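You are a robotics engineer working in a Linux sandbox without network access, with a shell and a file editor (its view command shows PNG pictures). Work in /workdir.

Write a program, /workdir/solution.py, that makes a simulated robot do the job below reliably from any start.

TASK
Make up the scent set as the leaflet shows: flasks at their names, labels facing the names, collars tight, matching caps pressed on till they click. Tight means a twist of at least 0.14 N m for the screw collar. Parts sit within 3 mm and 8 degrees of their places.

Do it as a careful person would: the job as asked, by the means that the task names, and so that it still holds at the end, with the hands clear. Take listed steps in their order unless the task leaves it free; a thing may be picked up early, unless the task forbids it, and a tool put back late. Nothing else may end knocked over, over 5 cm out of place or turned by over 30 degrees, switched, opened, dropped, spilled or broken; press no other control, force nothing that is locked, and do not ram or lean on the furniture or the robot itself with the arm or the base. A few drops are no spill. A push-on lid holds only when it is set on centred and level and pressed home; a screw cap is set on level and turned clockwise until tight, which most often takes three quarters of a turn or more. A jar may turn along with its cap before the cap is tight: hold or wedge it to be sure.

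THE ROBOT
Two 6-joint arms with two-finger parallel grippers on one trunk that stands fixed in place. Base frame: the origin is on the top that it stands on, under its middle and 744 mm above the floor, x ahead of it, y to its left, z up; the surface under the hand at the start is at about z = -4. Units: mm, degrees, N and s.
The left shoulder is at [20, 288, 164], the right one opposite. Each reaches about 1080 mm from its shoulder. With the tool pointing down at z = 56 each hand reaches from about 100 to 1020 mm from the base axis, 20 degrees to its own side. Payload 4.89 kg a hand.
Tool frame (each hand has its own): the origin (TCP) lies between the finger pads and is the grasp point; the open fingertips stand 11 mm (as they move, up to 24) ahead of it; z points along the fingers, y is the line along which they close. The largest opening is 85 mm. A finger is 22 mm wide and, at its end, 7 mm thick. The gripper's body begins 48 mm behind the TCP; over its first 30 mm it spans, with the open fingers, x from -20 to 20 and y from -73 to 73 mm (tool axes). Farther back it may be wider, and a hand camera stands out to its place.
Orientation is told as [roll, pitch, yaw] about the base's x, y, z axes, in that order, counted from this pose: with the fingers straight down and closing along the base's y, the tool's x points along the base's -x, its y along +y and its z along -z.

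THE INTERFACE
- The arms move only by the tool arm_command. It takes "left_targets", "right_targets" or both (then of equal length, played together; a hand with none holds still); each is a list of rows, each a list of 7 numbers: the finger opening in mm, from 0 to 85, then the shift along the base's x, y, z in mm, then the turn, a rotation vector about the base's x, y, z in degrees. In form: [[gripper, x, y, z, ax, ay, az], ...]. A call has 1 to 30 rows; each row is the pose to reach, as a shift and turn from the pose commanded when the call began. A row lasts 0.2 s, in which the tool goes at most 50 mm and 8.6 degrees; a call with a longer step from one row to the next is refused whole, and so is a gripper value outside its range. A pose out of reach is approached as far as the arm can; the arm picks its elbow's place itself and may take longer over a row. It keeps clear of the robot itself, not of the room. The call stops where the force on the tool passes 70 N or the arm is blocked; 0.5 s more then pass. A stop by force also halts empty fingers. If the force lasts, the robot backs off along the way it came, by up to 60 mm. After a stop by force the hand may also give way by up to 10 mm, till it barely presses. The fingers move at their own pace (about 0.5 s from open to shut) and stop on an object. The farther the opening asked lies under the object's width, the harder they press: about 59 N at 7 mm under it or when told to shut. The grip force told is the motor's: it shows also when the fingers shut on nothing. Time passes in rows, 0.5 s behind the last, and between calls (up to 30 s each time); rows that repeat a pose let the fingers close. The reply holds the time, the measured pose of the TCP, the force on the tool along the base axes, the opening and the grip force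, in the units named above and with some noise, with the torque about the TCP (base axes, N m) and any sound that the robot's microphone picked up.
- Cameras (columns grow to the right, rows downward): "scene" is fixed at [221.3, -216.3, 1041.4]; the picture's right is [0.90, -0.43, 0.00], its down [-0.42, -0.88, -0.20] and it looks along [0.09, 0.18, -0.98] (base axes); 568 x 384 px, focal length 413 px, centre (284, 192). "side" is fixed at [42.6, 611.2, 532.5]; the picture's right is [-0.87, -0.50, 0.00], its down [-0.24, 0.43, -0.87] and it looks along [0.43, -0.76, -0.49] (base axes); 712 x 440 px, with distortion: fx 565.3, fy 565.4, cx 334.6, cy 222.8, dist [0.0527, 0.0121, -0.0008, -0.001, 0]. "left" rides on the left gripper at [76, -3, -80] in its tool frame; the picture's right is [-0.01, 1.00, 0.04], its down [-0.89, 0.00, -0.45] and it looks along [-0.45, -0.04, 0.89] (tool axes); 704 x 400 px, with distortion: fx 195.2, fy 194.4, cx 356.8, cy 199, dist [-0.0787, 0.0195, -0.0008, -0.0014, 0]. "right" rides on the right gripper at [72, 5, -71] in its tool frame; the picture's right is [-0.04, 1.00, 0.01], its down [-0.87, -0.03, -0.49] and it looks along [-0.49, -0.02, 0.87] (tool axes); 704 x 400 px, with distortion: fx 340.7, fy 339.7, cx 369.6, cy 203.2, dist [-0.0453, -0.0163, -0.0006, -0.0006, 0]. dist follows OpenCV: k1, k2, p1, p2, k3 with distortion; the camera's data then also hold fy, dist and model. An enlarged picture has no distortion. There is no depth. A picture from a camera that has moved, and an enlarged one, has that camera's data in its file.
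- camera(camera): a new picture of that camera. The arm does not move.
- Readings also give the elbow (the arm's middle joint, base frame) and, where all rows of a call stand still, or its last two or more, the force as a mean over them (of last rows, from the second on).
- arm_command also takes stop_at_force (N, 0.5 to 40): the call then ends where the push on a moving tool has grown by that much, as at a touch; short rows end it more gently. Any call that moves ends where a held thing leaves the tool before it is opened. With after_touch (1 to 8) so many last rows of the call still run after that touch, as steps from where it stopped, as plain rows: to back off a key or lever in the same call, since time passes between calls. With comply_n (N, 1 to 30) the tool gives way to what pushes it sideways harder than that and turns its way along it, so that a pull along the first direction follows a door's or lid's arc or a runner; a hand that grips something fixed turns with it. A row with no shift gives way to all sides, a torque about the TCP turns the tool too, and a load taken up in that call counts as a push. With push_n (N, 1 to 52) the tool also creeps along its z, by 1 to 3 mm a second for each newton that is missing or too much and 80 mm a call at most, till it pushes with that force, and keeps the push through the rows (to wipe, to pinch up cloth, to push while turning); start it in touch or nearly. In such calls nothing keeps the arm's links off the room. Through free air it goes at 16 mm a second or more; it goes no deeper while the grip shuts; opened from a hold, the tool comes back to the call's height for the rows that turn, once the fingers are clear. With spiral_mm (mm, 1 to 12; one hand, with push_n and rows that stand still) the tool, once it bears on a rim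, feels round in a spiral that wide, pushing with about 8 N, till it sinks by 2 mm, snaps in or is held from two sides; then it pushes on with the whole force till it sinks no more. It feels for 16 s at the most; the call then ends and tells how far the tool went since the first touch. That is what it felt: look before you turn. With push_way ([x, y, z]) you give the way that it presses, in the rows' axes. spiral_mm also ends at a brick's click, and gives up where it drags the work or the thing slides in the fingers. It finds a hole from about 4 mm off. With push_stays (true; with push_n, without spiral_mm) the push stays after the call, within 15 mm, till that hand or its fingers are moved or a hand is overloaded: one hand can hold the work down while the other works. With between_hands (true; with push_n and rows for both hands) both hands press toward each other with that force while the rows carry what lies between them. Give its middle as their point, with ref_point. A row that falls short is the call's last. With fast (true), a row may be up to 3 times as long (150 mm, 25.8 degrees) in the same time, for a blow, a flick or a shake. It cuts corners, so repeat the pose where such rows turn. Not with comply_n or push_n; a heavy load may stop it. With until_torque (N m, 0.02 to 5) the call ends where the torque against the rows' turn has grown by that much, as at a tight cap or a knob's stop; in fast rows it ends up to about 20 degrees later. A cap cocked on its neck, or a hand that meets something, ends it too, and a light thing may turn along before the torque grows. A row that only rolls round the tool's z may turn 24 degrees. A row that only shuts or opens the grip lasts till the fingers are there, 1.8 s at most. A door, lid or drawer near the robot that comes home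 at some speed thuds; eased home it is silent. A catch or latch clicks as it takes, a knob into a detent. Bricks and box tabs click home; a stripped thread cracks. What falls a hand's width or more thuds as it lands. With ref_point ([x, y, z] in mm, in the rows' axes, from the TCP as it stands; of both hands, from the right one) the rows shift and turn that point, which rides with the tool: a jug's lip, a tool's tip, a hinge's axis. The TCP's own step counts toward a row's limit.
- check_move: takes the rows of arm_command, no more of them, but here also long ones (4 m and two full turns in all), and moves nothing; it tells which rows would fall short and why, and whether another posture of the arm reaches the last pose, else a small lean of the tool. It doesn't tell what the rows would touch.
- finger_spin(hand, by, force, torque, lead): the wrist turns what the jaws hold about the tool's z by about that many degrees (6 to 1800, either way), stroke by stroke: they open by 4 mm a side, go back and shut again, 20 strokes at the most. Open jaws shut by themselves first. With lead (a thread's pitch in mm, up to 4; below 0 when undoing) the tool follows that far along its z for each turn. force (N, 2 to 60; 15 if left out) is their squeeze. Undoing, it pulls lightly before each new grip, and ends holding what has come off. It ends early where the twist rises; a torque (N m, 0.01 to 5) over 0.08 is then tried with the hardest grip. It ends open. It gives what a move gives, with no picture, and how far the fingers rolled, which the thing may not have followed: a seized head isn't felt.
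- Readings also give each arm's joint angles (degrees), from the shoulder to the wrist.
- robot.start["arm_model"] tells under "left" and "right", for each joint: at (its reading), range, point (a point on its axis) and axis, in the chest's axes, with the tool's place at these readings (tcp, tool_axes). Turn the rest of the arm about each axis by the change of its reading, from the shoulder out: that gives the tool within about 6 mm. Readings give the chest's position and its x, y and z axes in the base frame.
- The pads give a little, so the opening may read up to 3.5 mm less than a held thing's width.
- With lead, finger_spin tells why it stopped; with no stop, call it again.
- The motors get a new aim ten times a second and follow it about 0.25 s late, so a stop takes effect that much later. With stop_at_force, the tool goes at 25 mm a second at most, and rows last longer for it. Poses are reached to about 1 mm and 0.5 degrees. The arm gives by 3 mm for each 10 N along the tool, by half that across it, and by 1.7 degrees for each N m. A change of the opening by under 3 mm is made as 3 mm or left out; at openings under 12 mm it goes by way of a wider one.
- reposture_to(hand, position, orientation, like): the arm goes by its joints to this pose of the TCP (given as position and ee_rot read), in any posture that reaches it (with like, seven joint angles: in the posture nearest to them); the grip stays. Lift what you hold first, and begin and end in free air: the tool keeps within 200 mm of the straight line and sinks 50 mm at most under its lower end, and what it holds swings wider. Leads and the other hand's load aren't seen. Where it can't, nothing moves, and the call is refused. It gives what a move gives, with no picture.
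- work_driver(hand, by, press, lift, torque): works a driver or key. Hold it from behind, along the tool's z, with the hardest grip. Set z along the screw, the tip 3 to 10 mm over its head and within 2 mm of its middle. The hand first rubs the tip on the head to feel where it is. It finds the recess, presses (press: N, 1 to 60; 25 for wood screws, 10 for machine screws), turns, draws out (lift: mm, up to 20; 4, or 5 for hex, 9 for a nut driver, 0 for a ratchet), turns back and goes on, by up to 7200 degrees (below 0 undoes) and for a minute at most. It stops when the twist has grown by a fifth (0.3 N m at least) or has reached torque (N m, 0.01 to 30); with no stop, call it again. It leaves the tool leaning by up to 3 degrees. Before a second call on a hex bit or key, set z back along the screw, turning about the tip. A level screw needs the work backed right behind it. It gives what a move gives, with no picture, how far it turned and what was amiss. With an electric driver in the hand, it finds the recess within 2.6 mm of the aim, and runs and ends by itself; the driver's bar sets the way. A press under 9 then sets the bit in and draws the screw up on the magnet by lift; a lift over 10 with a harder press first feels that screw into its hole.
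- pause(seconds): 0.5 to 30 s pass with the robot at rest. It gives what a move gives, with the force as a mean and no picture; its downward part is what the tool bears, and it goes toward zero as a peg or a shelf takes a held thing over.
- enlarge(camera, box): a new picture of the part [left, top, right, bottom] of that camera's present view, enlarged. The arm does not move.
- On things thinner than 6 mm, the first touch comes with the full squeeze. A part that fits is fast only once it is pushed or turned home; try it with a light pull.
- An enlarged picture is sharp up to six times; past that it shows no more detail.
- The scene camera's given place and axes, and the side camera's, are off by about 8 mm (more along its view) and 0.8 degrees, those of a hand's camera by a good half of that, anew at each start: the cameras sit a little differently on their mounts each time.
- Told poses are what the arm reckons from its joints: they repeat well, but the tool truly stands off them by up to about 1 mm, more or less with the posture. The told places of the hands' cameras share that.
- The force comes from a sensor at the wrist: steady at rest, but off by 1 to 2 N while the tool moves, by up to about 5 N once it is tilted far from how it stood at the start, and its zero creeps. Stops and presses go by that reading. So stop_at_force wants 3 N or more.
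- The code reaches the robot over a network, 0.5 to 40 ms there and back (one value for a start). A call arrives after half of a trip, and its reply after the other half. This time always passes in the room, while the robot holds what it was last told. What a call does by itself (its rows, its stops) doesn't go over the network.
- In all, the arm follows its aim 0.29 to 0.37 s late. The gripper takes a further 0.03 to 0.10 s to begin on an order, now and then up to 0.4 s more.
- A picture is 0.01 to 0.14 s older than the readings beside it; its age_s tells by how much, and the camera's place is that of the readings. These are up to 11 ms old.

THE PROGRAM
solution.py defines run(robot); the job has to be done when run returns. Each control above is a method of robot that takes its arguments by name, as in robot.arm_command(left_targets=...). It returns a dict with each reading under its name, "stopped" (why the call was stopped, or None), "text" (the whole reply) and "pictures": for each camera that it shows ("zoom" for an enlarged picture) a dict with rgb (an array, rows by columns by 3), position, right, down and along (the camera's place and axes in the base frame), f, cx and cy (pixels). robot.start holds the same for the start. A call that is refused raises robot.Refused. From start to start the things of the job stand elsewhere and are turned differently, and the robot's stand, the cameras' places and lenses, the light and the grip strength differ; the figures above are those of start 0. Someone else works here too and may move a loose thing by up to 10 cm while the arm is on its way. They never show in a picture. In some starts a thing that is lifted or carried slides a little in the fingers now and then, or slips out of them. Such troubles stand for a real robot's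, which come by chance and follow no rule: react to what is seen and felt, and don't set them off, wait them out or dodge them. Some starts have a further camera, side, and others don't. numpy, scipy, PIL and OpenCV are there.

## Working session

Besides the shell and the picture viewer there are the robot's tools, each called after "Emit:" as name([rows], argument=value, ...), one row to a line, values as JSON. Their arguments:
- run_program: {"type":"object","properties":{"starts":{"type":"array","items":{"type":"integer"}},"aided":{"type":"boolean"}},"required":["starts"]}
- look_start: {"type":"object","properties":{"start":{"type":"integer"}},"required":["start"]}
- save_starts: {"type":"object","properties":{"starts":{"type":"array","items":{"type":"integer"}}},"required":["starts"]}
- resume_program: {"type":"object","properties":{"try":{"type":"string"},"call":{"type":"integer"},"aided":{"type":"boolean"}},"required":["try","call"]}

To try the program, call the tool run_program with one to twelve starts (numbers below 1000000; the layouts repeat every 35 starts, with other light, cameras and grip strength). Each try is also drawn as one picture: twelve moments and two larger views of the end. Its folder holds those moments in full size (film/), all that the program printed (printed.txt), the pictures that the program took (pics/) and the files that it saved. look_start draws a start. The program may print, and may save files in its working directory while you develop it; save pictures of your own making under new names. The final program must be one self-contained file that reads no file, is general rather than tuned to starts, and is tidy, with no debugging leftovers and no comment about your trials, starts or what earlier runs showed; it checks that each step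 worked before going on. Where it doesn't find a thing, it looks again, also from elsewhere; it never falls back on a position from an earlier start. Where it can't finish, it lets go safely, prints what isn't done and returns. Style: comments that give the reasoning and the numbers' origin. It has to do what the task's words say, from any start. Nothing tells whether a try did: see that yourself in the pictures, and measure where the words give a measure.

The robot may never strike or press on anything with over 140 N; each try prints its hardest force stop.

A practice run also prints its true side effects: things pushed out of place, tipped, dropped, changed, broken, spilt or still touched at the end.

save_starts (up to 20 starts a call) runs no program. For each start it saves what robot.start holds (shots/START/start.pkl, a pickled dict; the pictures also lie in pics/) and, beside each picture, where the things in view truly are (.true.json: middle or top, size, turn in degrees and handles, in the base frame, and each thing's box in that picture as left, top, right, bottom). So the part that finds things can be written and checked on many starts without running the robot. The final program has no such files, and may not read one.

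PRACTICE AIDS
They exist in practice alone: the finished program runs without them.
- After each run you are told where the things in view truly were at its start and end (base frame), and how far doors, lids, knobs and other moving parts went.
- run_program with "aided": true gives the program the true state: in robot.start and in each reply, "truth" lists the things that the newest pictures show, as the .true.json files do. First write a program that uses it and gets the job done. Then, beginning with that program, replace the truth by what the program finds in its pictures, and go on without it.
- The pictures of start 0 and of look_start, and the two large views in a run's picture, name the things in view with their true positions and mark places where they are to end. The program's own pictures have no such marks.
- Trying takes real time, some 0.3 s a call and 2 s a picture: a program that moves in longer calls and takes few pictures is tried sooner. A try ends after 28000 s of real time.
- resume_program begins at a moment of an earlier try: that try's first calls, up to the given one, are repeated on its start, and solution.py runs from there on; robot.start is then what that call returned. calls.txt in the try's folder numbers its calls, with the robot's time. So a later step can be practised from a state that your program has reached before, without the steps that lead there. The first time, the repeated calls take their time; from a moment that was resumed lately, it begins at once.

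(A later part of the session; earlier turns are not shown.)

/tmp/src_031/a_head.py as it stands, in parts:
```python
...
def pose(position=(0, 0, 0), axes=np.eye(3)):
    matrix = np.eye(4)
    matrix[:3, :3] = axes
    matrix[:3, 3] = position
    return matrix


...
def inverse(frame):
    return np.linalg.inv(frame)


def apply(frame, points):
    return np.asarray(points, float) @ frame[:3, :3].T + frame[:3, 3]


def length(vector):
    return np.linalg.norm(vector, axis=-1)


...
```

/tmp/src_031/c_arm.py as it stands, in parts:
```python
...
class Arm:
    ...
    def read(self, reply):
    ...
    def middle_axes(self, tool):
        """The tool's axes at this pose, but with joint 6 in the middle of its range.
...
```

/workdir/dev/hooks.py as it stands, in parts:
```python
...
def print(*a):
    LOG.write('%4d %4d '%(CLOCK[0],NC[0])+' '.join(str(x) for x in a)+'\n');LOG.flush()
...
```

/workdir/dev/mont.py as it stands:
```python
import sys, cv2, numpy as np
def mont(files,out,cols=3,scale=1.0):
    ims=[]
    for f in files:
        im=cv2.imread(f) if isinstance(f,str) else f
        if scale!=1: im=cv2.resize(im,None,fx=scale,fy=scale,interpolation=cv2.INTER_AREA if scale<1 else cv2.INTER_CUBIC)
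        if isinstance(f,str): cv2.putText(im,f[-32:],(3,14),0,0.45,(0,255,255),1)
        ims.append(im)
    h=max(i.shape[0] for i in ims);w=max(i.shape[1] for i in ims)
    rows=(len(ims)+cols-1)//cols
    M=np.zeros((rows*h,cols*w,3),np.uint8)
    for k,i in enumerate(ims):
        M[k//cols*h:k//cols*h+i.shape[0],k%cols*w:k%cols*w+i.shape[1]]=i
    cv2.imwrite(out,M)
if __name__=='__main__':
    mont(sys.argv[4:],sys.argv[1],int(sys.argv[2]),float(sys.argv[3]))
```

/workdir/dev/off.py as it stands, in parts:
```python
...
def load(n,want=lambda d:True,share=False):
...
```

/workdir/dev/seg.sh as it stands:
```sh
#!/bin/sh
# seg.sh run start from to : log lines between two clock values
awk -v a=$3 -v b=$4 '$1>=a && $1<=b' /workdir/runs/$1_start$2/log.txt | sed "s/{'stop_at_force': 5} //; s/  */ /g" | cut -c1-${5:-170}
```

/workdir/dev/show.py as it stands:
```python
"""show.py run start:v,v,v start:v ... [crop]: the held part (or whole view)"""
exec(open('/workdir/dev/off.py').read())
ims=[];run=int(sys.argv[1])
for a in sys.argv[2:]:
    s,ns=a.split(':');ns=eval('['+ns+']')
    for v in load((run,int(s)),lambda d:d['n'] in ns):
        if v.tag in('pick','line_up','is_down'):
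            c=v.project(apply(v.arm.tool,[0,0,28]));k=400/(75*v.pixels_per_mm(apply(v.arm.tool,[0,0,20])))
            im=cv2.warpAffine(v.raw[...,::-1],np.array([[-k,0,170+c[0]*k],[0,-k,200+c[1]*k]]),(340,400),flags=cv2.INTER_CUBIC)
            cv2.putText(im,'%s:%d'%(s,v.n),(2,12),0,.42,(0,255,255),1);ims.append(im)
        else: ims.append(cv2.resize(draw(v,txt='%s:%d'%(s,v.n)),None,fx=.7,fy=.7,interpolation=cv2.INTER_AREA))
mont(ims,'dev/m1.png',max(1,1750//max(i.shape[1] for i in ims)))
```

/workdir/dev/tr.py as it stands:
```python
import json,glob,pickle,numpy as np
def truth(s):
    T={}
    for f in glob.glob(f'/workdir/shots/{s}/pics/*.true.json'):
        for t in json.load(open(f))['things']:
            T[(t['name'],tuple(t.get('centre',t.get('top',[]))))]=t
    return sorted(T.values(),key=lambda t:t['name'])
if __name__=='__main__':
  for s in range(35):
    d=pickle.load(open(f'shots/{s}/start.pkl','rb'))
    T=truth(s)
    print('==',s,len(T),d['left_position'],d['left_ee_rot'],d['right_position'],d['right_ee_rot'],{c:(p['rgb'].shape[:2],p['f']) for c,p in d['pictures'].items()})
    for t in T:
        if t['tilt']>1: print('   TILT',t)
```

```bash
cd /workdir && dev/seg.sh 036 170 930 1010 150; echo; dev/seg.sh 036 171 290 380 150;  echo; dev/seg.sh 035 171 280 480 150 | grep -v "identify.* 0\.[0-4][0-9] \["
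```

```text
 934 897 > [414.5, 31.4, 33.3] F [0.0, -0.7, 0.3] w 7.5 {'stopped': 'touch'}
 947 910 identify pump pale [200, 202] [412.4 4.1 16.0] 0.74 [417.6 62.7 21.1] h-5.0 t97.5
 953 914 plan [410.2 -21.6 29.9] y-95 l57 cost 2.4 span 11 -> [281.0 75.6 194.3] y-19 l41 True
 958 918 pump v204 0.65 d[0.3 1.0 0.0]
 965 921 pick v205 0.66 d[ 0.6 -0.6 0.9]
 965 921 pick w 11.2 held [39.8 -0.8 76.7]
 968 923 > {} [397.5, -163.8, 172.7] F [0.0, -1.3, 0.3] w 11.2 {'left hand out of reach, approached as far as the arm can': 'row 7 (row 7: the arm wou
 968 923 rose pump: the left arm fell short of its aim
 969 925 > {} [397.7, -163.9, 175.7] F [-0.1, -0.9, 0.2] w 11.2 {'left hand out of reach, approached as far as the arm can': 'row 1 (row 1: the arm wo
1003 960 match_tray 206 [294.0 -26.2 30.3] h-3.5 t0.0 0.71

 292 365 identify flask violet [56, 58] [162.3 371.3 39.0] 0.73 [155.9 377.0 -5.9] h19.1 t1.3
 299 372 identify flask violet [56, 58, 60] [162.3 371.3 39.0] 0.67 [156.1 377.6 -6.4] h19.2 t1.1
 318 503 plan [170.2 371.3 46.0] y-26 l44 cost 6.2 span 46 -> [431.5 113.0 56.8] y-126 l44 False
 330 508 > [196.2, 358.4, 86.5] F [-2.4, -1.3, -0.7] w 84.8 {'stopped': 'touch'}
 330 508 violet flask: the hand met something on its way down to the flask
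 364 634 identify flask violet [70, 72] [156.2 378.1 21.4] 0.75 [155.7 379.0 -5.9] h17.7 t0.9
 372 643 identify flask violet [70, 72, 74] [156.2 378.1 21.4] 0.74 [156.0 378.8 -6.0] h18.6 t0.5
 372 779 violet flask: the left hand can't get at the flask

 293 565 identify flask violet [55, 57] [156.5 378.3 21.5] 0.75 [156.0 378.9 -5.8] h17.5 t1.1
 300 574 identify flask violet [55, 57, 59] [156.5 378.3 21.5] 0.75 [156.1 378.7 -6.3] h18.8 t0.5
 300 666 violet flask: the left hand can't get at the flask
 328 683 identify flask lime [61, 63] [335.9 310.3 38.9] 0.75 [334.3 310.7 4.4] h39.4 t0.4
 335 687 plan [334.1 310.6 55.6] y39 l0 cost 0.0 span 32 -> [295.6 81.5 111.9] y5 l0 True
 345 694 pick v66 0.94 d[ 0.3 -0.7 0.0]
 345 694 pick w 32.8 held [ 0.3 -0.3 52.0]
 348 695 > {} [308.6, 157.7, 186.7] F [-0.1, 0.2, 0.0] w 42.3 {'heard': 'thud'}
 350 696 lime flask: DEV DROP at [308.5 157.9 186.5]
 390 751 identify flask lime [78, 80] [383.2 260.3 11.2] 0.76 [335.7 244.6 20.5] h108.0 t89.9
 395 756 plan [371.6 256.3 31.7] y-162 l30 cost 0.0 span 32 -> [399.7 152.7 31.6] y98 l30 False
 411 764 pick v83 0.89 d[0.1 0.1 0.1]
 411 764 pick w 32.8 held [-38.6 -0.5 -8.7]
 428 769 > [399.8, 152.7, 32.2] F [0.1, -1.7, 1.9] w 32.8 {'stopped': 'touch'}
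 441 782 identify flask lime [84, 86] [398.9 162.7 20.6] 0.69 [395.0 190.3 19.9] h7.1 t89.4
 451 799 plan [401.5 138.5 30.0] y-83 l44 cost 2.1 span 32 -> [397.2 172.2 56.5] y-83 l45 False
 463 805 lime flask: the fingers, 0 mm apart, don't hold the flask
```

```bash
cd /workdir && cat dev/met.py; ls -d runs/*_start31 runs/*_start66 runs/*_start101 runs/*_start136 runs/*_start171 2>/dev/null; for d in $(ls -d runs/*_start31 runs/*_start101 runs/*_start171); do echo == $d; grep -E "violet flask|plan \[1[0-9][0-9]\.. +3|VERDICT" $d/log.txt | sed 's/  */ /g' | cut -c1-140 | head -12; done; python dev/show.py 36 171:57,59,61,62
```

```text
"""met.py run start:clock ... : the look before the grasp, with the planned hand drawn in the last wide view"""
exec(open('/workdir/dev/off.py').read())
import re
run=int(sys.argv[1]);ims=[]
for a in sys.argv[2:]:
    s,t=map(int,a.split(':'))
    for l in open(rundir((run,s))+'/log.txt'):
        if not l[:4].strip().isdigit():continue
        if int(l[:4])>t:break
        if m:=re.search(r'identify (\w+) (\w+) (\[.*?\]) \[(.*?)\] (.*)',l): I=m
        if m:=re.search(r'plan \[(.*?)\] (y\S+ l\S+ cost \S+ span \S+)',l): P=m
        if m:=re.search(r'> .*? (\[.*?\]) F (\[.*?\])',l): T=m
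    print(a,I[1],I[3],I[5],'| plan',P[1],P[2],'| touch',T[1],T[2])
    ns=eval(I[3])
    for v in load((run,s),lambda d:d['n'] in ns[:2]):
        c=v.project(np.array(P[1].split(),float)-UP*15);k=300/(170*v.pixels_per_mm(np.array(P[1].split(),float)))
        im=cv2.warpAffine(v.raw[...,::-1],np.array([[-k,0,150+c[0]*k],[0,-k,130+c[1]*k]]),(300,260),flags=cv2.INTER_AREA)
        cv2.putText(im,'%s v%d'%(a,v.n),(2,12),0,.42,(0,255,255),1);ims.append(im)
mont(ims,'dev/m1.png',6)
runs/009_start31
runs/016_start31
runs/021_start31
runs/022_start31
runs/023_start31
runs/025_start31
runs/026_start31
runs/027_start31
runs/028_start101
runs/035_start171
runs/036_start171
== runs/009_start31
== runs/016_start31
 123 202 violet flask: the tray was not found
 125 224 violet flask: the tray was not found
 127 246 violet flask: the tray was not found
 129 268 violet flask: the tray was not found
 132 290 violet flask: the tray was not found
 135 313 violet flask: the tray was not found
 137 335 violet flask: the tray was not found
 139 357 violet flask: the tray was not found
 141 379 violet flask: the tray was not found
 144 401 violet flask: the tray was not found
 195 848 Not done: the violet flask
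 195 848 VERDICT [('rose flask', 0, [-21.0, 291.0, -37.0], 90), ('spray pump', 0, [145.0, 63.0, -16.0], 0), ('screw collar', 0, [148.0, -134
== runs/021_start31
 226 311 violet flask: the left hand can't get at the flask
 463 752 violet flask: the left hand can't get at the flask
 519 924 violet flask: the right hand can't get at the flask
 530 928 Not done: the violet flask
 530 928 VERDICT [('spray pump', 0, [145.0, 63.0, -16.0], 0), ('screw collar', 0, [148.0, -134.0, -67.0], 0), ('pink flask cap', 0, [157.0, 
== runs/022_start31
== runs/023_start31
== runs/025_start31
 313 389 violet flask: the left hand can't get at the flask
 575 862 violet flask: the left hand can't get at the flask
 629 1045 violet flask: the right hand can't get at the flask
 763 1684 violet flask: the left hand can't get at the flask
 821 2064 violet flask: the right hand can't get at the flask
1606 2569 Not done: the violet flask
1606 2569 VERDICT [('violet flask', 1, [-133.0, 232.0, -20.0], 0), ('spray pump', 1, [-5.0, 65.0, 1.0], 0), ('screw collar', 1, [-4.0, 65.0,
== runs/026_start31
== runs/027_start31
== runs/028_start101
 329 563 plan [172.8 376.5 45.4] y-8 l44 cost 11.7 span 43 -> [381.0 193.7 56.0] y-68 l44 False
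 342 568 violet flask: the hand met something on its way down to the flask
 447 890 plan [173.0 376.2 45.9] y-8 l44 cost 11.9 span 43 -> [381.0 193.7 56.0] y-68 l44 False
 459 895 violet flask: the hand met something on its way down to the flask
 542 1214 violet flask: the left hand can't get at the flask
 785 1635 plan [171.0 372.3 44.9] y155 l44 cost 12.1 span 45 -> [408.8 155.3 56.0] y95 l44 False
1935 2394 VERDICT OK worst 1.3 tray moved d[ 0.4 0.4 -0.0]
== runs/035_start171
 248 434 plan [170.4 371.4 46.2] y-26 l44 cost 6.2 span 46 -> [375.0 194.2 56.7] y-86 l44 False
 260 439 violet flask: the hand met something on its way down to the flask
 300 666 violet flask: the left hand can't get at the flask
 794 1778 plan [169.9 372.1 46.0] y154 l44 cost 2.1 span 46 -> [335.6 322.5 56.7] y-86 l44 False
 860 1816 violet flask: DEV DROP at [326.1 271.6 185.8]
1656 2688 VERDICT [('amber flask', 3, [89.0, 244.0, -26.0], 90), ('spray pump', 3, [-6.0, 65.0, 1.0], 0)] worst 243.8 tray moved d[-0.1 0.3 
== runs/036_start171
 318 503 plan [170.2 371.3 46.0] y-26 l44 cost 6.2 span 46 -> [431.5 113.0 56.8] y-126 l44 False
 330 508 violet flask: the hand met something on its way down to the flask
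 372 779 violet flask: the left hand can't get at the flask
 703 1607 violet flask: the left hand can't get at the flask
 802 1928 violet flask: the right hand can't get at the flask
 845 2584 violet flask: the left hand can't get at the flask
1327 3008 Not done: the violet flask
1327 3008 VERDICT [('violet flask', 1, [-134.0, 232.0, -20.0], 0), ('spray pump', 1, [-5.0, 64.0, 1.0], 0)] worst 232.1 tray moved d[0.0 0.1
```

View /workdir/dev/m1.png

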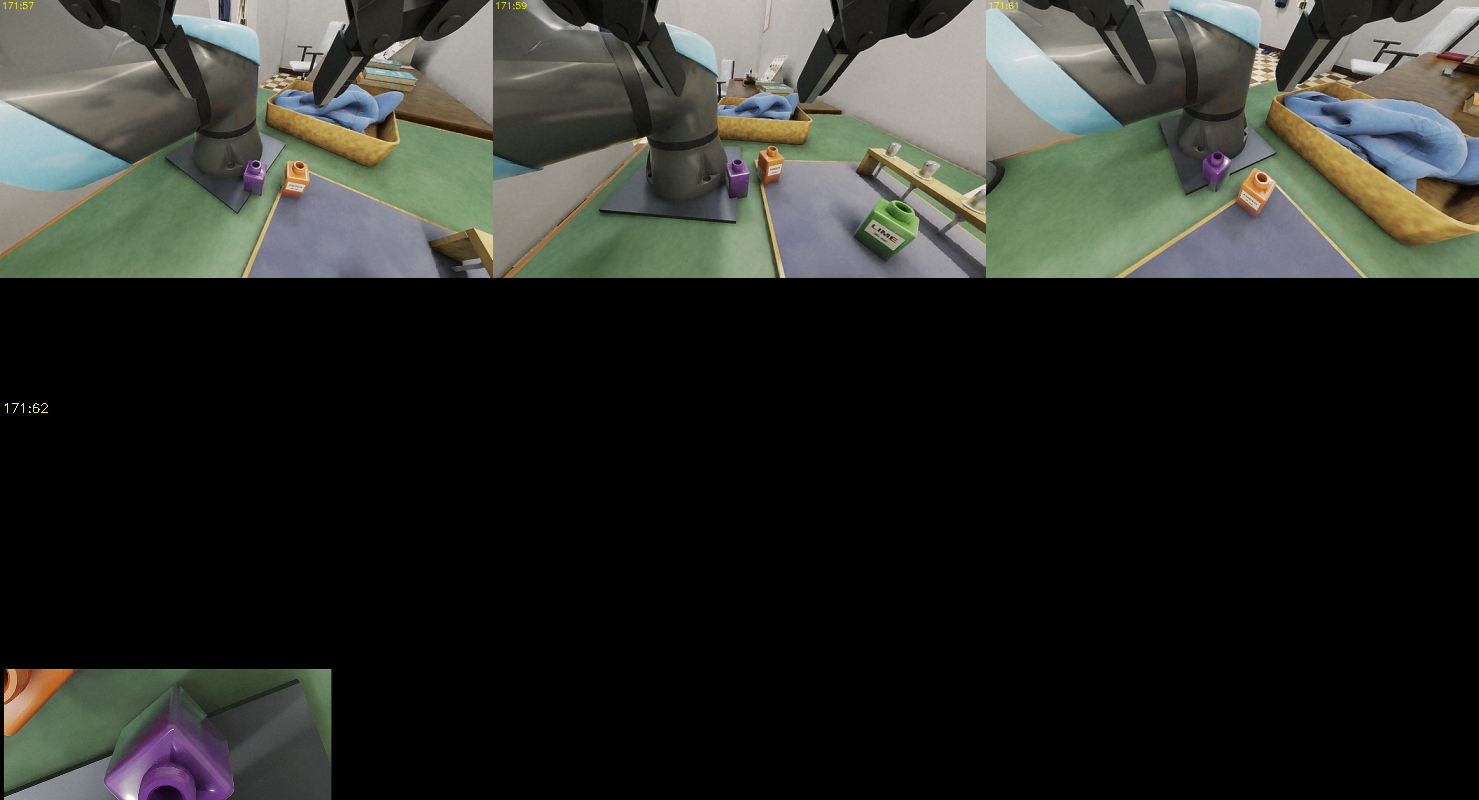

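```bash
cd /workdir && grep -h "out of reach" runs/036_start169/log.txt runs/036_start170/log.txt | cut -c60-420 | head -4; grep -h "arm was blocked" runs/03[0-6]_*/log.txt | cut -c1-260; for d in runs/03[0-6]_*; do grep -B4 "arm was blocked" $d/log.txt | grep plan | sed "s#^#$d #" | cut -c1-150; done; ls runs/036_start169/film; python - <<'E'
import pickle
s=pickle.load(open('/workdir/shots/0/start.pkl','rb'));print(s['arm_model']['right'])
E
```

```text
 w 11.8 {'left hand out of reach, approached as far as the arm can': 'row 11 (row 11: the arm would meet the other arm; short by 25.0 mm and 5.0 degrees)'}
 w 11.8 {'left hand out of reach, approached as far as the arm can': 'row 1 (row 1: the arm would meet the other arm; short by 25.0 mm and 5.0 degrees)'}
 w 11.8 {'left hand out of reach, approached as far as the arm can': 'row 9 (row 9: the arm would meet the other arm; short by 8.0 mm and 0.0 degrees)'}
 w 11.8 {'left hand out of reach, approached as far as the arm can': 'row 1 (row 1: the arm would meet the other arm; short by 4.0 mm and 0.0 degrees)'}
 848 1081    > {} [433.0, 294.6, 125.0] F [-1.2, -0.4, 0.7] w 53.2 {'stopped': 'stopped in row 25 (left hand): the arm was blocked (hand on something outside); the comman', 'the left wrist leant on something, up to 18 N': '', 'stops so far': 1}
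 848 1081 lime flask: the left arm stopped in row 25 (left hand): the arm was blocked (hand on something outside); the commanded pose is now the measured one
1292 1358    > {} [615.0, 422.2, 160.3] F [1.3, 0.3, 0.2] w 26.1 {'stopped': 'stopped in row 15 (left hand): the arm was blocked (hand on something outside); the comman', 'the left wrist leant on something, up to 43 N': '', 'hardest press of base, trunk or arm
1292 1358 lime pump: the left arm stopped in row 15 (left hand): the arm was blocked (hand on something outside); the commanded pose is now the measured one
1334 1409    > {} [614.7, 423.1, 160.5] F [1.3, 0.5, -0.3] w 25.7 {'stopped': 'stopped in row 15 (left hand): the arm was blocked (hand on something outside); the comman', 'the left wrist leant on something, up to 47 N': '', 'hardest press of base, trunk or ar
1334 1409 lime pump: the left arm stopped in row 15 (left hand): the arm was blocked (hand on something outside); the commanded pose is now the measured one
1941 1800    > {'stop_at_force': 5} [393.4, 65.9, 53.2] F [-1.0, 0.1, 1.5] w 26.2 {'stopped': 'stopped in row 24 (right hand): the arm was blocked (forearm on something outside); the co', 'the right forearm leant on something, up to 77 N': '', 'hardest press o
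runs/035_start167  841 1078   plan [389.2 290.7  35.2] y-22 l47 cost 38.9 span 39 -> [363.4 155.7  53.5] y-93 l46 False
runs/035_start168 1287 1355   plan [561.6 405.0  25.1] y26 l44 cost 52.9 span 12 -> [266.7  14.8 201.4] y-21 l53 True
runs/035_start168 1329 1406   plan [561.3 405.0  25.3] y27 l44 cost 52.8 span 12 -> [266.8  14.9 201.3] y-21 l53 True
runs/036_start169 1930 1795   plan [393.2  65.5  29.7] y-2 l44 cost 1.0 span 12 -> [ 294.4 -239.8  195.9] y8 l53 True
00_0s.png
01_52s.png
02_99s.png
03_213s.png
04_332s.png
05_515s.png
06_718s.png
07_895s.png
08_1105s.png
09_1521s.png
10_1875s.png
11_2159s.png
{'at': [-11.67, 3.92, 0.0, 98.57, 102.47, 89.96, -11.72], 'range': [[-170.0, 170.0], [-95.0, 112.0], [0.0, 0.0], [2.0, 164.0], [-66.0, 273.0], [-170.0, 170.0], [-175.0, 175.0]], 'point': [[60.0, -420.0, 0.0], [87.9, -284.9, 0.0], [87.9, -284.9, 0.0], [89.9, -419.0, 424.0], [464.7, -496.4, 339.3], [490.4, -372.0, 339.3], [588.3, -392.2, 239.3]], 'axis': [[0.0, 0.0, 1.0], [0.2022, 0.9793, 0.0], [0.0, 0.0, 0.0], [0.2022, 0.9793, 0.0], [-0.2022, -0.9793, 0.0], [-0.9793, 0.2022, 0.0003], [-0.0002, 0.0007, -1.0]], 'slides': [False, False, False, False, False, False, False], 'tcp': [588.2, -392.1, 97.2], 'tool_axes': [[-1.0, -0.0009, 0.0002], [-0.0009, 1.0, 0.0007], [-0.0002, 0.0007, -1.0]]}grep: runs/031_start152/log.txt: No such file or directory
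grep: runs/031_start153/log.txt: No such file or directory
grep: runs/031_start154/log.txt: No such file or directory
grep: runs/031_start155/log.txt: No such file or directory
grep: runs/031_start156/log.txt: No such file or directory
grep: runs/031_start157/log.txt: No such file or directory
grep: runs/031_start158/log.txt: No such file or directory
grep: runs/031_start159/log.txt: No such file or directory
grep: runs/031_start160/log.txt: No such file or directory
grep: runs/031_start161/log.txt: No such file or directory
grep: runs/031_start162/log.txt: No such file or directory
grep: runs/031_start163/log.txt: No such file or directory
grep: runs/032_start163/log.txt: No such file or directory
grep: runs/033_start163/log.txt: No such file or directory
grep: runs/034_start163/log.txt: No such file or directory
```

View /workdir/runs/036_start169/film.png

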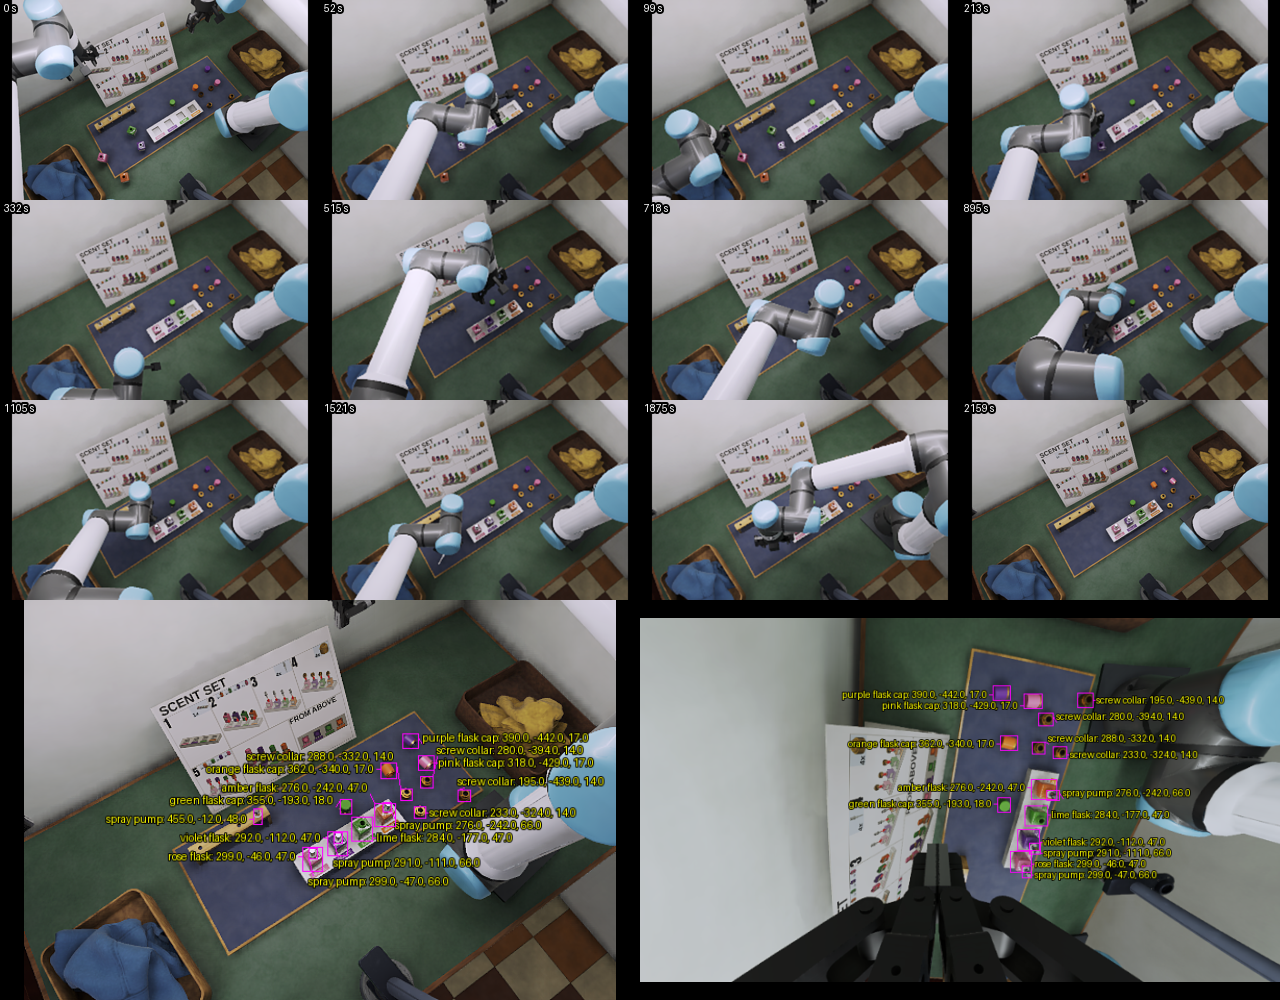

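```bash
cd /workdir && cat dev/off.py | head -60; python dev/show.py 36 169:176,178,240,242,258,260
```

```text
"""offline loader: exec the source, rebuild views from a run"""
import glob,pickle,sys,os,types,numpy as np,cv2
sys.path.insert(0,'/workdir/dev')
from mont import mont
from tr import truth
for f in sorted(glob.glob('/workdir/src/*.py')): exec(compile(open(f).read(),f,'exec'),globals())
np.set_printoptions(suppress=True,precision=2,linewidth=200)
def rundir(n): return '/workdir/runs/%03d_start%d'%n if isinstance(n,tuple) else glob.glob('/workdir/runs/%03d_*'%n)[0]
def load(n,want=lambda d:True,share=False):
    D=rundir(n);Z=sorted(glob.glob(D+'/pics/*_zoom.png'),key=lambda f:int(os.path.basename(f).split('_')[0]));out=[];arms={}
    for i,f in enumerate(sorted(glob.glob(D+'/v???.pkl'))):
        d=pickle.load(open(f,'rb'));d['n']=i
        if not want(d):continue
        d['pic']['rgb']=cv2.imread(f[:-3]+'png' if os.path.exists(f[:-3]+'png') else Z[i])[...,::-1]
        a=Arm.__new__(Arm);a.table_saturation=.3;a.__dict__.update(d['arm']);a.white=np.float32(a.white);a.mirror=1 if a.side=='left' else -1;a.foot=np.array([60,420.*a.mirror,0])
        v=View(d['pic'],a);v.tag=d['tag'];v.truth=d['truth'];v.n=i;v.raw=d['pic']['rgb'];v.d=d
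        if share:v.arm=arms.setdefault(a.side,a)
        out.append(v)
    return out
def draw(v,shape=None,frame=None,crop=None,txt='',im=None):
    im=(v.raw[...,::-1] if im is None else im).copy()
    if shape is not None:
        p,_=shape.outline(apply(inverse(frame),v.eye));P=apply(frame,p);u=v.project(P[v.sees(P)]) if len(P) else np.zeros((0,2))
        if crop:
            a=v.project(apply(frame,shape.points));c=(a.min(0)+a.max(0))/2;k=crop/(np.ptp(a,axis=0).max()*1.25)
            im=cv2.warpAffine(im,np.array([[k,0,crop/2-c[0]*k],[0,k,crop/2-c[1]*k]]),(crop,crop),flags=cv2.INTER_CUBIC);u=(u-c)*k+crop/2
        for x in u:cv2.circle(im,tuple((x*16).round().astype(int).tolist()),10,(255,255,0),-1,cv2.LINE_AA,4)
    im=im[::-1,::-1].copy();cv2.putText(im,str(txt),(2,12),0,.42,(0,255,255),1)
    return im
def fs(f): return 'None' if f is None else '%s h%.1f t%.1f'%(f[:3,3].round(1),heading_of(f[:3,0]),angle_between(f[:3,2],UP))
NAMES={'rose flask':(FLASK,'rose'),'violet flask':(FLASK,'violet'),'lime flask':(FLASK,'lime'),'amber flask':(FLASK,'amber'),'spray pump':(PUMP,'pale'),'screw collar':(COLLAR,'gold'),'pink flask cap':(CAP,'rose'),'purple flask cap':(CAP,'violet'),'green flask cap':(CAP,'lime'),'orange flask cap':(CAP,'amber')}
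def set_table(V):
    for side in('left','right'):
        W=[v for v in V if v.arm.side==side and v.tag=='wide']
        t=np.median(np.concatenate([v.hsv[1][tinted(v,'table')>.5] for v in W]))
        for v in V:
            if v.arm.side==side:v.arm.table_saturation=float(t)
KIND={k.name:k for k in STEPS}
def place(d,p,h=0): return d['tray']@pose([0,POCKETS[p],h-POCKET_DEPTH])
def cont(d,but=None): return [(KIND[k].shape,place(d,p,KIND[k].seat)) for k,p in d['fitted'] if (k,p)!=but]
def multi(v,things,crop=380,txt=''):
    im=v.raw[...,::-1].copy()
    a=np.vstack([v.project(apply(f,s.points)) for s,f in things]);c=(a.min(0)+a.max(0))/2;k=crop/(np.ptp(a,axis=0).max()*1.15)
    im=cv2.warpAffine(im,np.array([[k,0,crop/2-c[0]*k],[0,k,crop/2-c[1]*k]]),(crop,crop),flags=cv2.INTER_CUBIC)
    for i,(s,f) in enumerate(things):
        w=v.behind([t for j,t in enumerate(things) if j!=i]+[(TRAY,v.d['tray'])])
        p,_=s.outline(apply(inverse(f),v.eye));P=apply(f,p);u=(v.project(P[w.sees(P)])-c)*k+crop/2
        for x in u:cv2.circle(im,tuple((x*16).round().astype(int).tolist()),12,[(255,255,0),(0,255,0),(0,0,255),(255,0,255)][i%4],-1,cv2.LINE_AA,4)
    im=im[::-1,::-1].copy();cv2.putText(im,'%d %s'%(v.n,txt),(2,12),0,.42,(0,255,255),1);return im
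```

View /workdir/dev/m1.png

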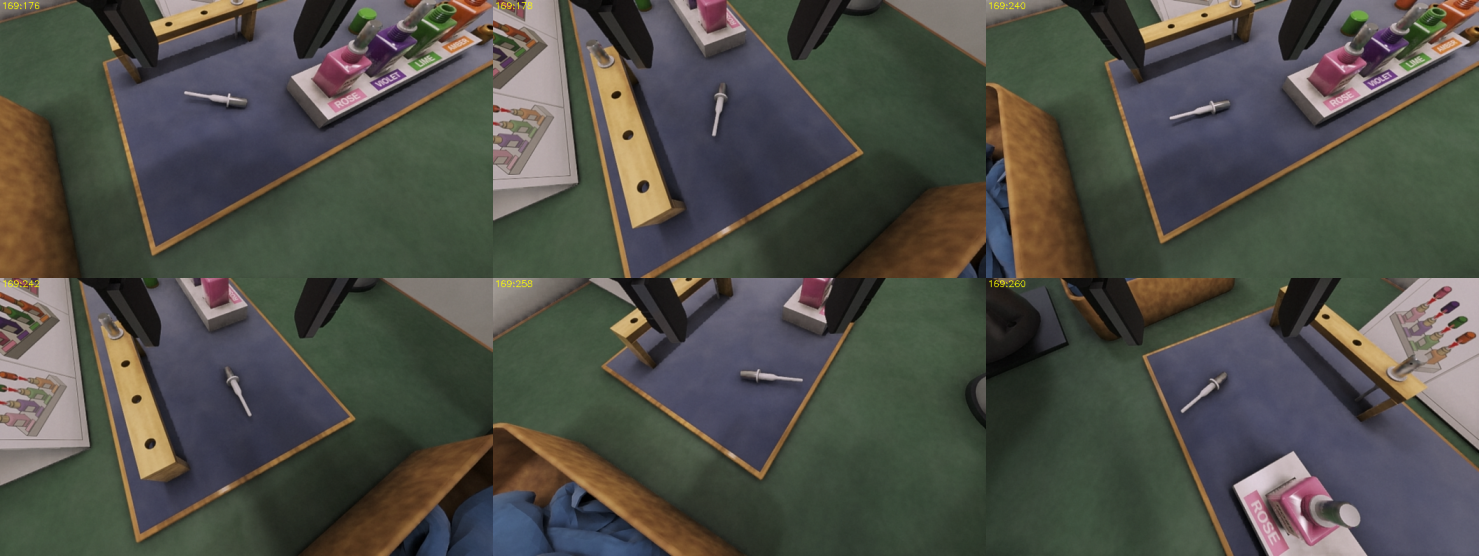

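```bash
cd /workdir && grep -n -A16 "^def finger_pieces" src/*.py; grep -n -A8 "^def lathed\|^def ring\|^def tool_axes\|^def yaw_and_lean" src/*.py; python - <<'E'
exec(open('/workdir/dev/off.py').read())
for n,touch in ((179,[337.3,46.8,45.9]),(243,[349.5,65.5,38.4]),(261,[342.4,116.2,55.9]),(398,[393.4,65.9,53.2])):
    v=load((36,169),lambda d:d['n']==n)[0]
    T=v.truth;T=T['things'] if isinstance(T,dict) else T
    tool=pose(np.array(touch),v.arm.tool[:3,:3]);print(n,v.tag,v.arm.side,'z',tool[:3,2],'x',tool[:3,0])
    obst={'rosepump':[299,-47,107],'violetpump':[291,-111,107],'roseshoulder':[299,-35,70]}
    for y in range(0,170,30): obst['rail%d'%y]=[455+(y+12)*.11,y,64]
    r=sorted(((length(apply(inverse(tool),p)[:2]),k,apply(inverse(tool),p).round()) for k,p in obst.items()),key=lambda t:t[0])[:2]
    print('  ',r)
    w=apply(tool,[0,0,-242]);m=v.arm.middle_axes(tool);print('   wrist',w,'j5',w+m[:,0]*100)
E
```

```text
src/b_view.py:77:def finger_pieces(opening):
src/b_view.py-78-    """Pads, finger backs and knuckles of both fingers, in the tool's frame."""
src/b_view.py-79-    inner, tip = opening / 2, tip_ahead(opening)
src/b_view.py-80-    pad = box_corners([-11, 11], [inner, inner + 7], [tip - 38, tip])
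src/b_view.py-81-    back = np.vstack([box_corners([-9, 9], [inner, inner + 8], [tip - 2]),
src/b_view.py-82-                      box_corners([-9, 9], [inner, inner + 15], [tip - 36])])
src/b_view.py-83-    knuckle = np.vstack([box_corners([-14, 14], [inner, inner + 31], [tip - 56, tip - 40]),
src/b_view.py-84-                         box_corners([-11, 11], [62 + inner / 7], np.array([-70, -56]) - inner / 2),
src/b_view.py-85-                         box_corners([-20, 20], [0, 38 + inner * 0.6], [-75, -50])])
src/b_view.py-86-    return [piece * [1, side, 1] for piece in (pad, back, knuckle) for side in (1, -1)]
src/b_view.py-87-
src/b_view.py-88-
src/b_view.py-89-# ---------------------------------------------------------------- pictures
src/b_view.py-90-
src/b_view.py-91-def camera_pose(picture):
src/b_view.py-92-    axes = np.column_stack([picture["right"], picture["down"], picture["along"]])
src/b_view.py-93-    return pose(picture["position"], Rotation.from_matrix(axes).as_matrix())
src/a_head.py:94:def tool_axes(yaw, lean=(0, 0, 0)):
src/a_head.py-95-    """Fingers down, turned by yaw, then leant by a level rotation vector."""
src/a_head.py-96-    return turn(lean) @ turn(UP * yaw) @ TOOL_DOWN
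src/a_head.py-97-
src/a_head.py-98-
src/a_head.py:99:def yaw_and_lean(frame):
src/a_head.py-100-    lean = swing(-UP, frame[:3, 2])
src/a_head.py-101-    return heading_of(-turn(lean).T @ frame[:3, 0]), lean
src/a_head.py-102-
src/a_head.py-103-
src/a_head.py-104-def box_corners(x, y, z):
src/a_head.py-105-    return np.array(list(itertools.product(x, y, z)), float)
src/a_head.py-106-
src/a_head.py-107-
--
src/b_view.py:3:def ring(radius, z, corners=32):
src/b_view.py-4-    angles = np.arange(corners) * 2 * np.pi / corners
src/b_view.py-5-    return np.column_stack([radius * np.cos(angles), radius * np.sin(angles), [z] * corners])
src/b_view.py-6-
src/b_view.py-7-
src/b_view.py-8-def rectangle(x, y, z):
src/b_view.py-9-    return np.array([(x[0], y[0], z), (x[1], y[0], z), (x[1], y[1], z), (x[0], y[1], z)], float)
src/b_view.py-10-
src/b_view.py-11-
src/b_view.py:12:def lathed(*profile):
src/b_view.py-13-    """The points of a convex solid of revolution, from (radius, z) pairs."""
src/b_view.py-14-    return np.vstack([ring(radius, z) for radius, z in profile])
src/b_view.py-15-
src/b_view.py-16-
src/b_view.py-17-def hidden_by(faces, points, eye):
src/b_view.py-18-    """Which points a convex solid, given by its faces' equations, hides from the eye."""
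src/b_view.py-19-    start = points @ faces[:, :3].T + faces[:, 3]
src/b_view.py-20-    rate = (eye - points) @ faces[:, :3].T + 1e-9
179 pick left z [ 0.46  0.52 -0.72] x [0.47 0.55 0.69]
   [(np.float64(42.73367693326536), 'rosepump', array([ -27.,   33., -110.])), (np.float64(52.36554009867442), 'roseshoulder', array([-46.,  25., -77.]))]
   wrist [226.06 -78.84 220.27] j5 [173.2    2.35 245.05]
243 pick left z [ 0.16  0.68 -0.72] x [0.15 0.7  0.69]
   [(np.float64(45.912575072678855), 'rosepump', array([ -39.,  -24., -133.])), (np.float64(62.505745468203806), 'roseshoulder', array([-56., -27., -99.]))]
   wrist [311.21 -98.2  212.47] j5 [256.75 -31.46 263.26]
261 pick left z [-0.81 -0.21 -0.54] x [-0.52 -0.14  0.84]
   [(np.float64(66.17604849542218), 'rail150', array([ -66.,    0., -118.])), (np.float64(66.4293529275482), 'rail120', array([ -60.,  -28., -109.]))]
   wrist [539.58 166.18 186.99] j5 [482.33 180.14 267.78]
398 pick right z [ 0.69 -0.04 -0.72] x [-0.72  0.03 -0.69]
   [(np.float64(57.779994690725694), 'rail60', array([-58.,  -3.,  41.])), (np.float64(65.13190935021292), 'rail30', array([-56., -33.,  39.]))]
   wrist [225.81  74.49 227.57] j5 [176.43  -0.66 183.81]
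```

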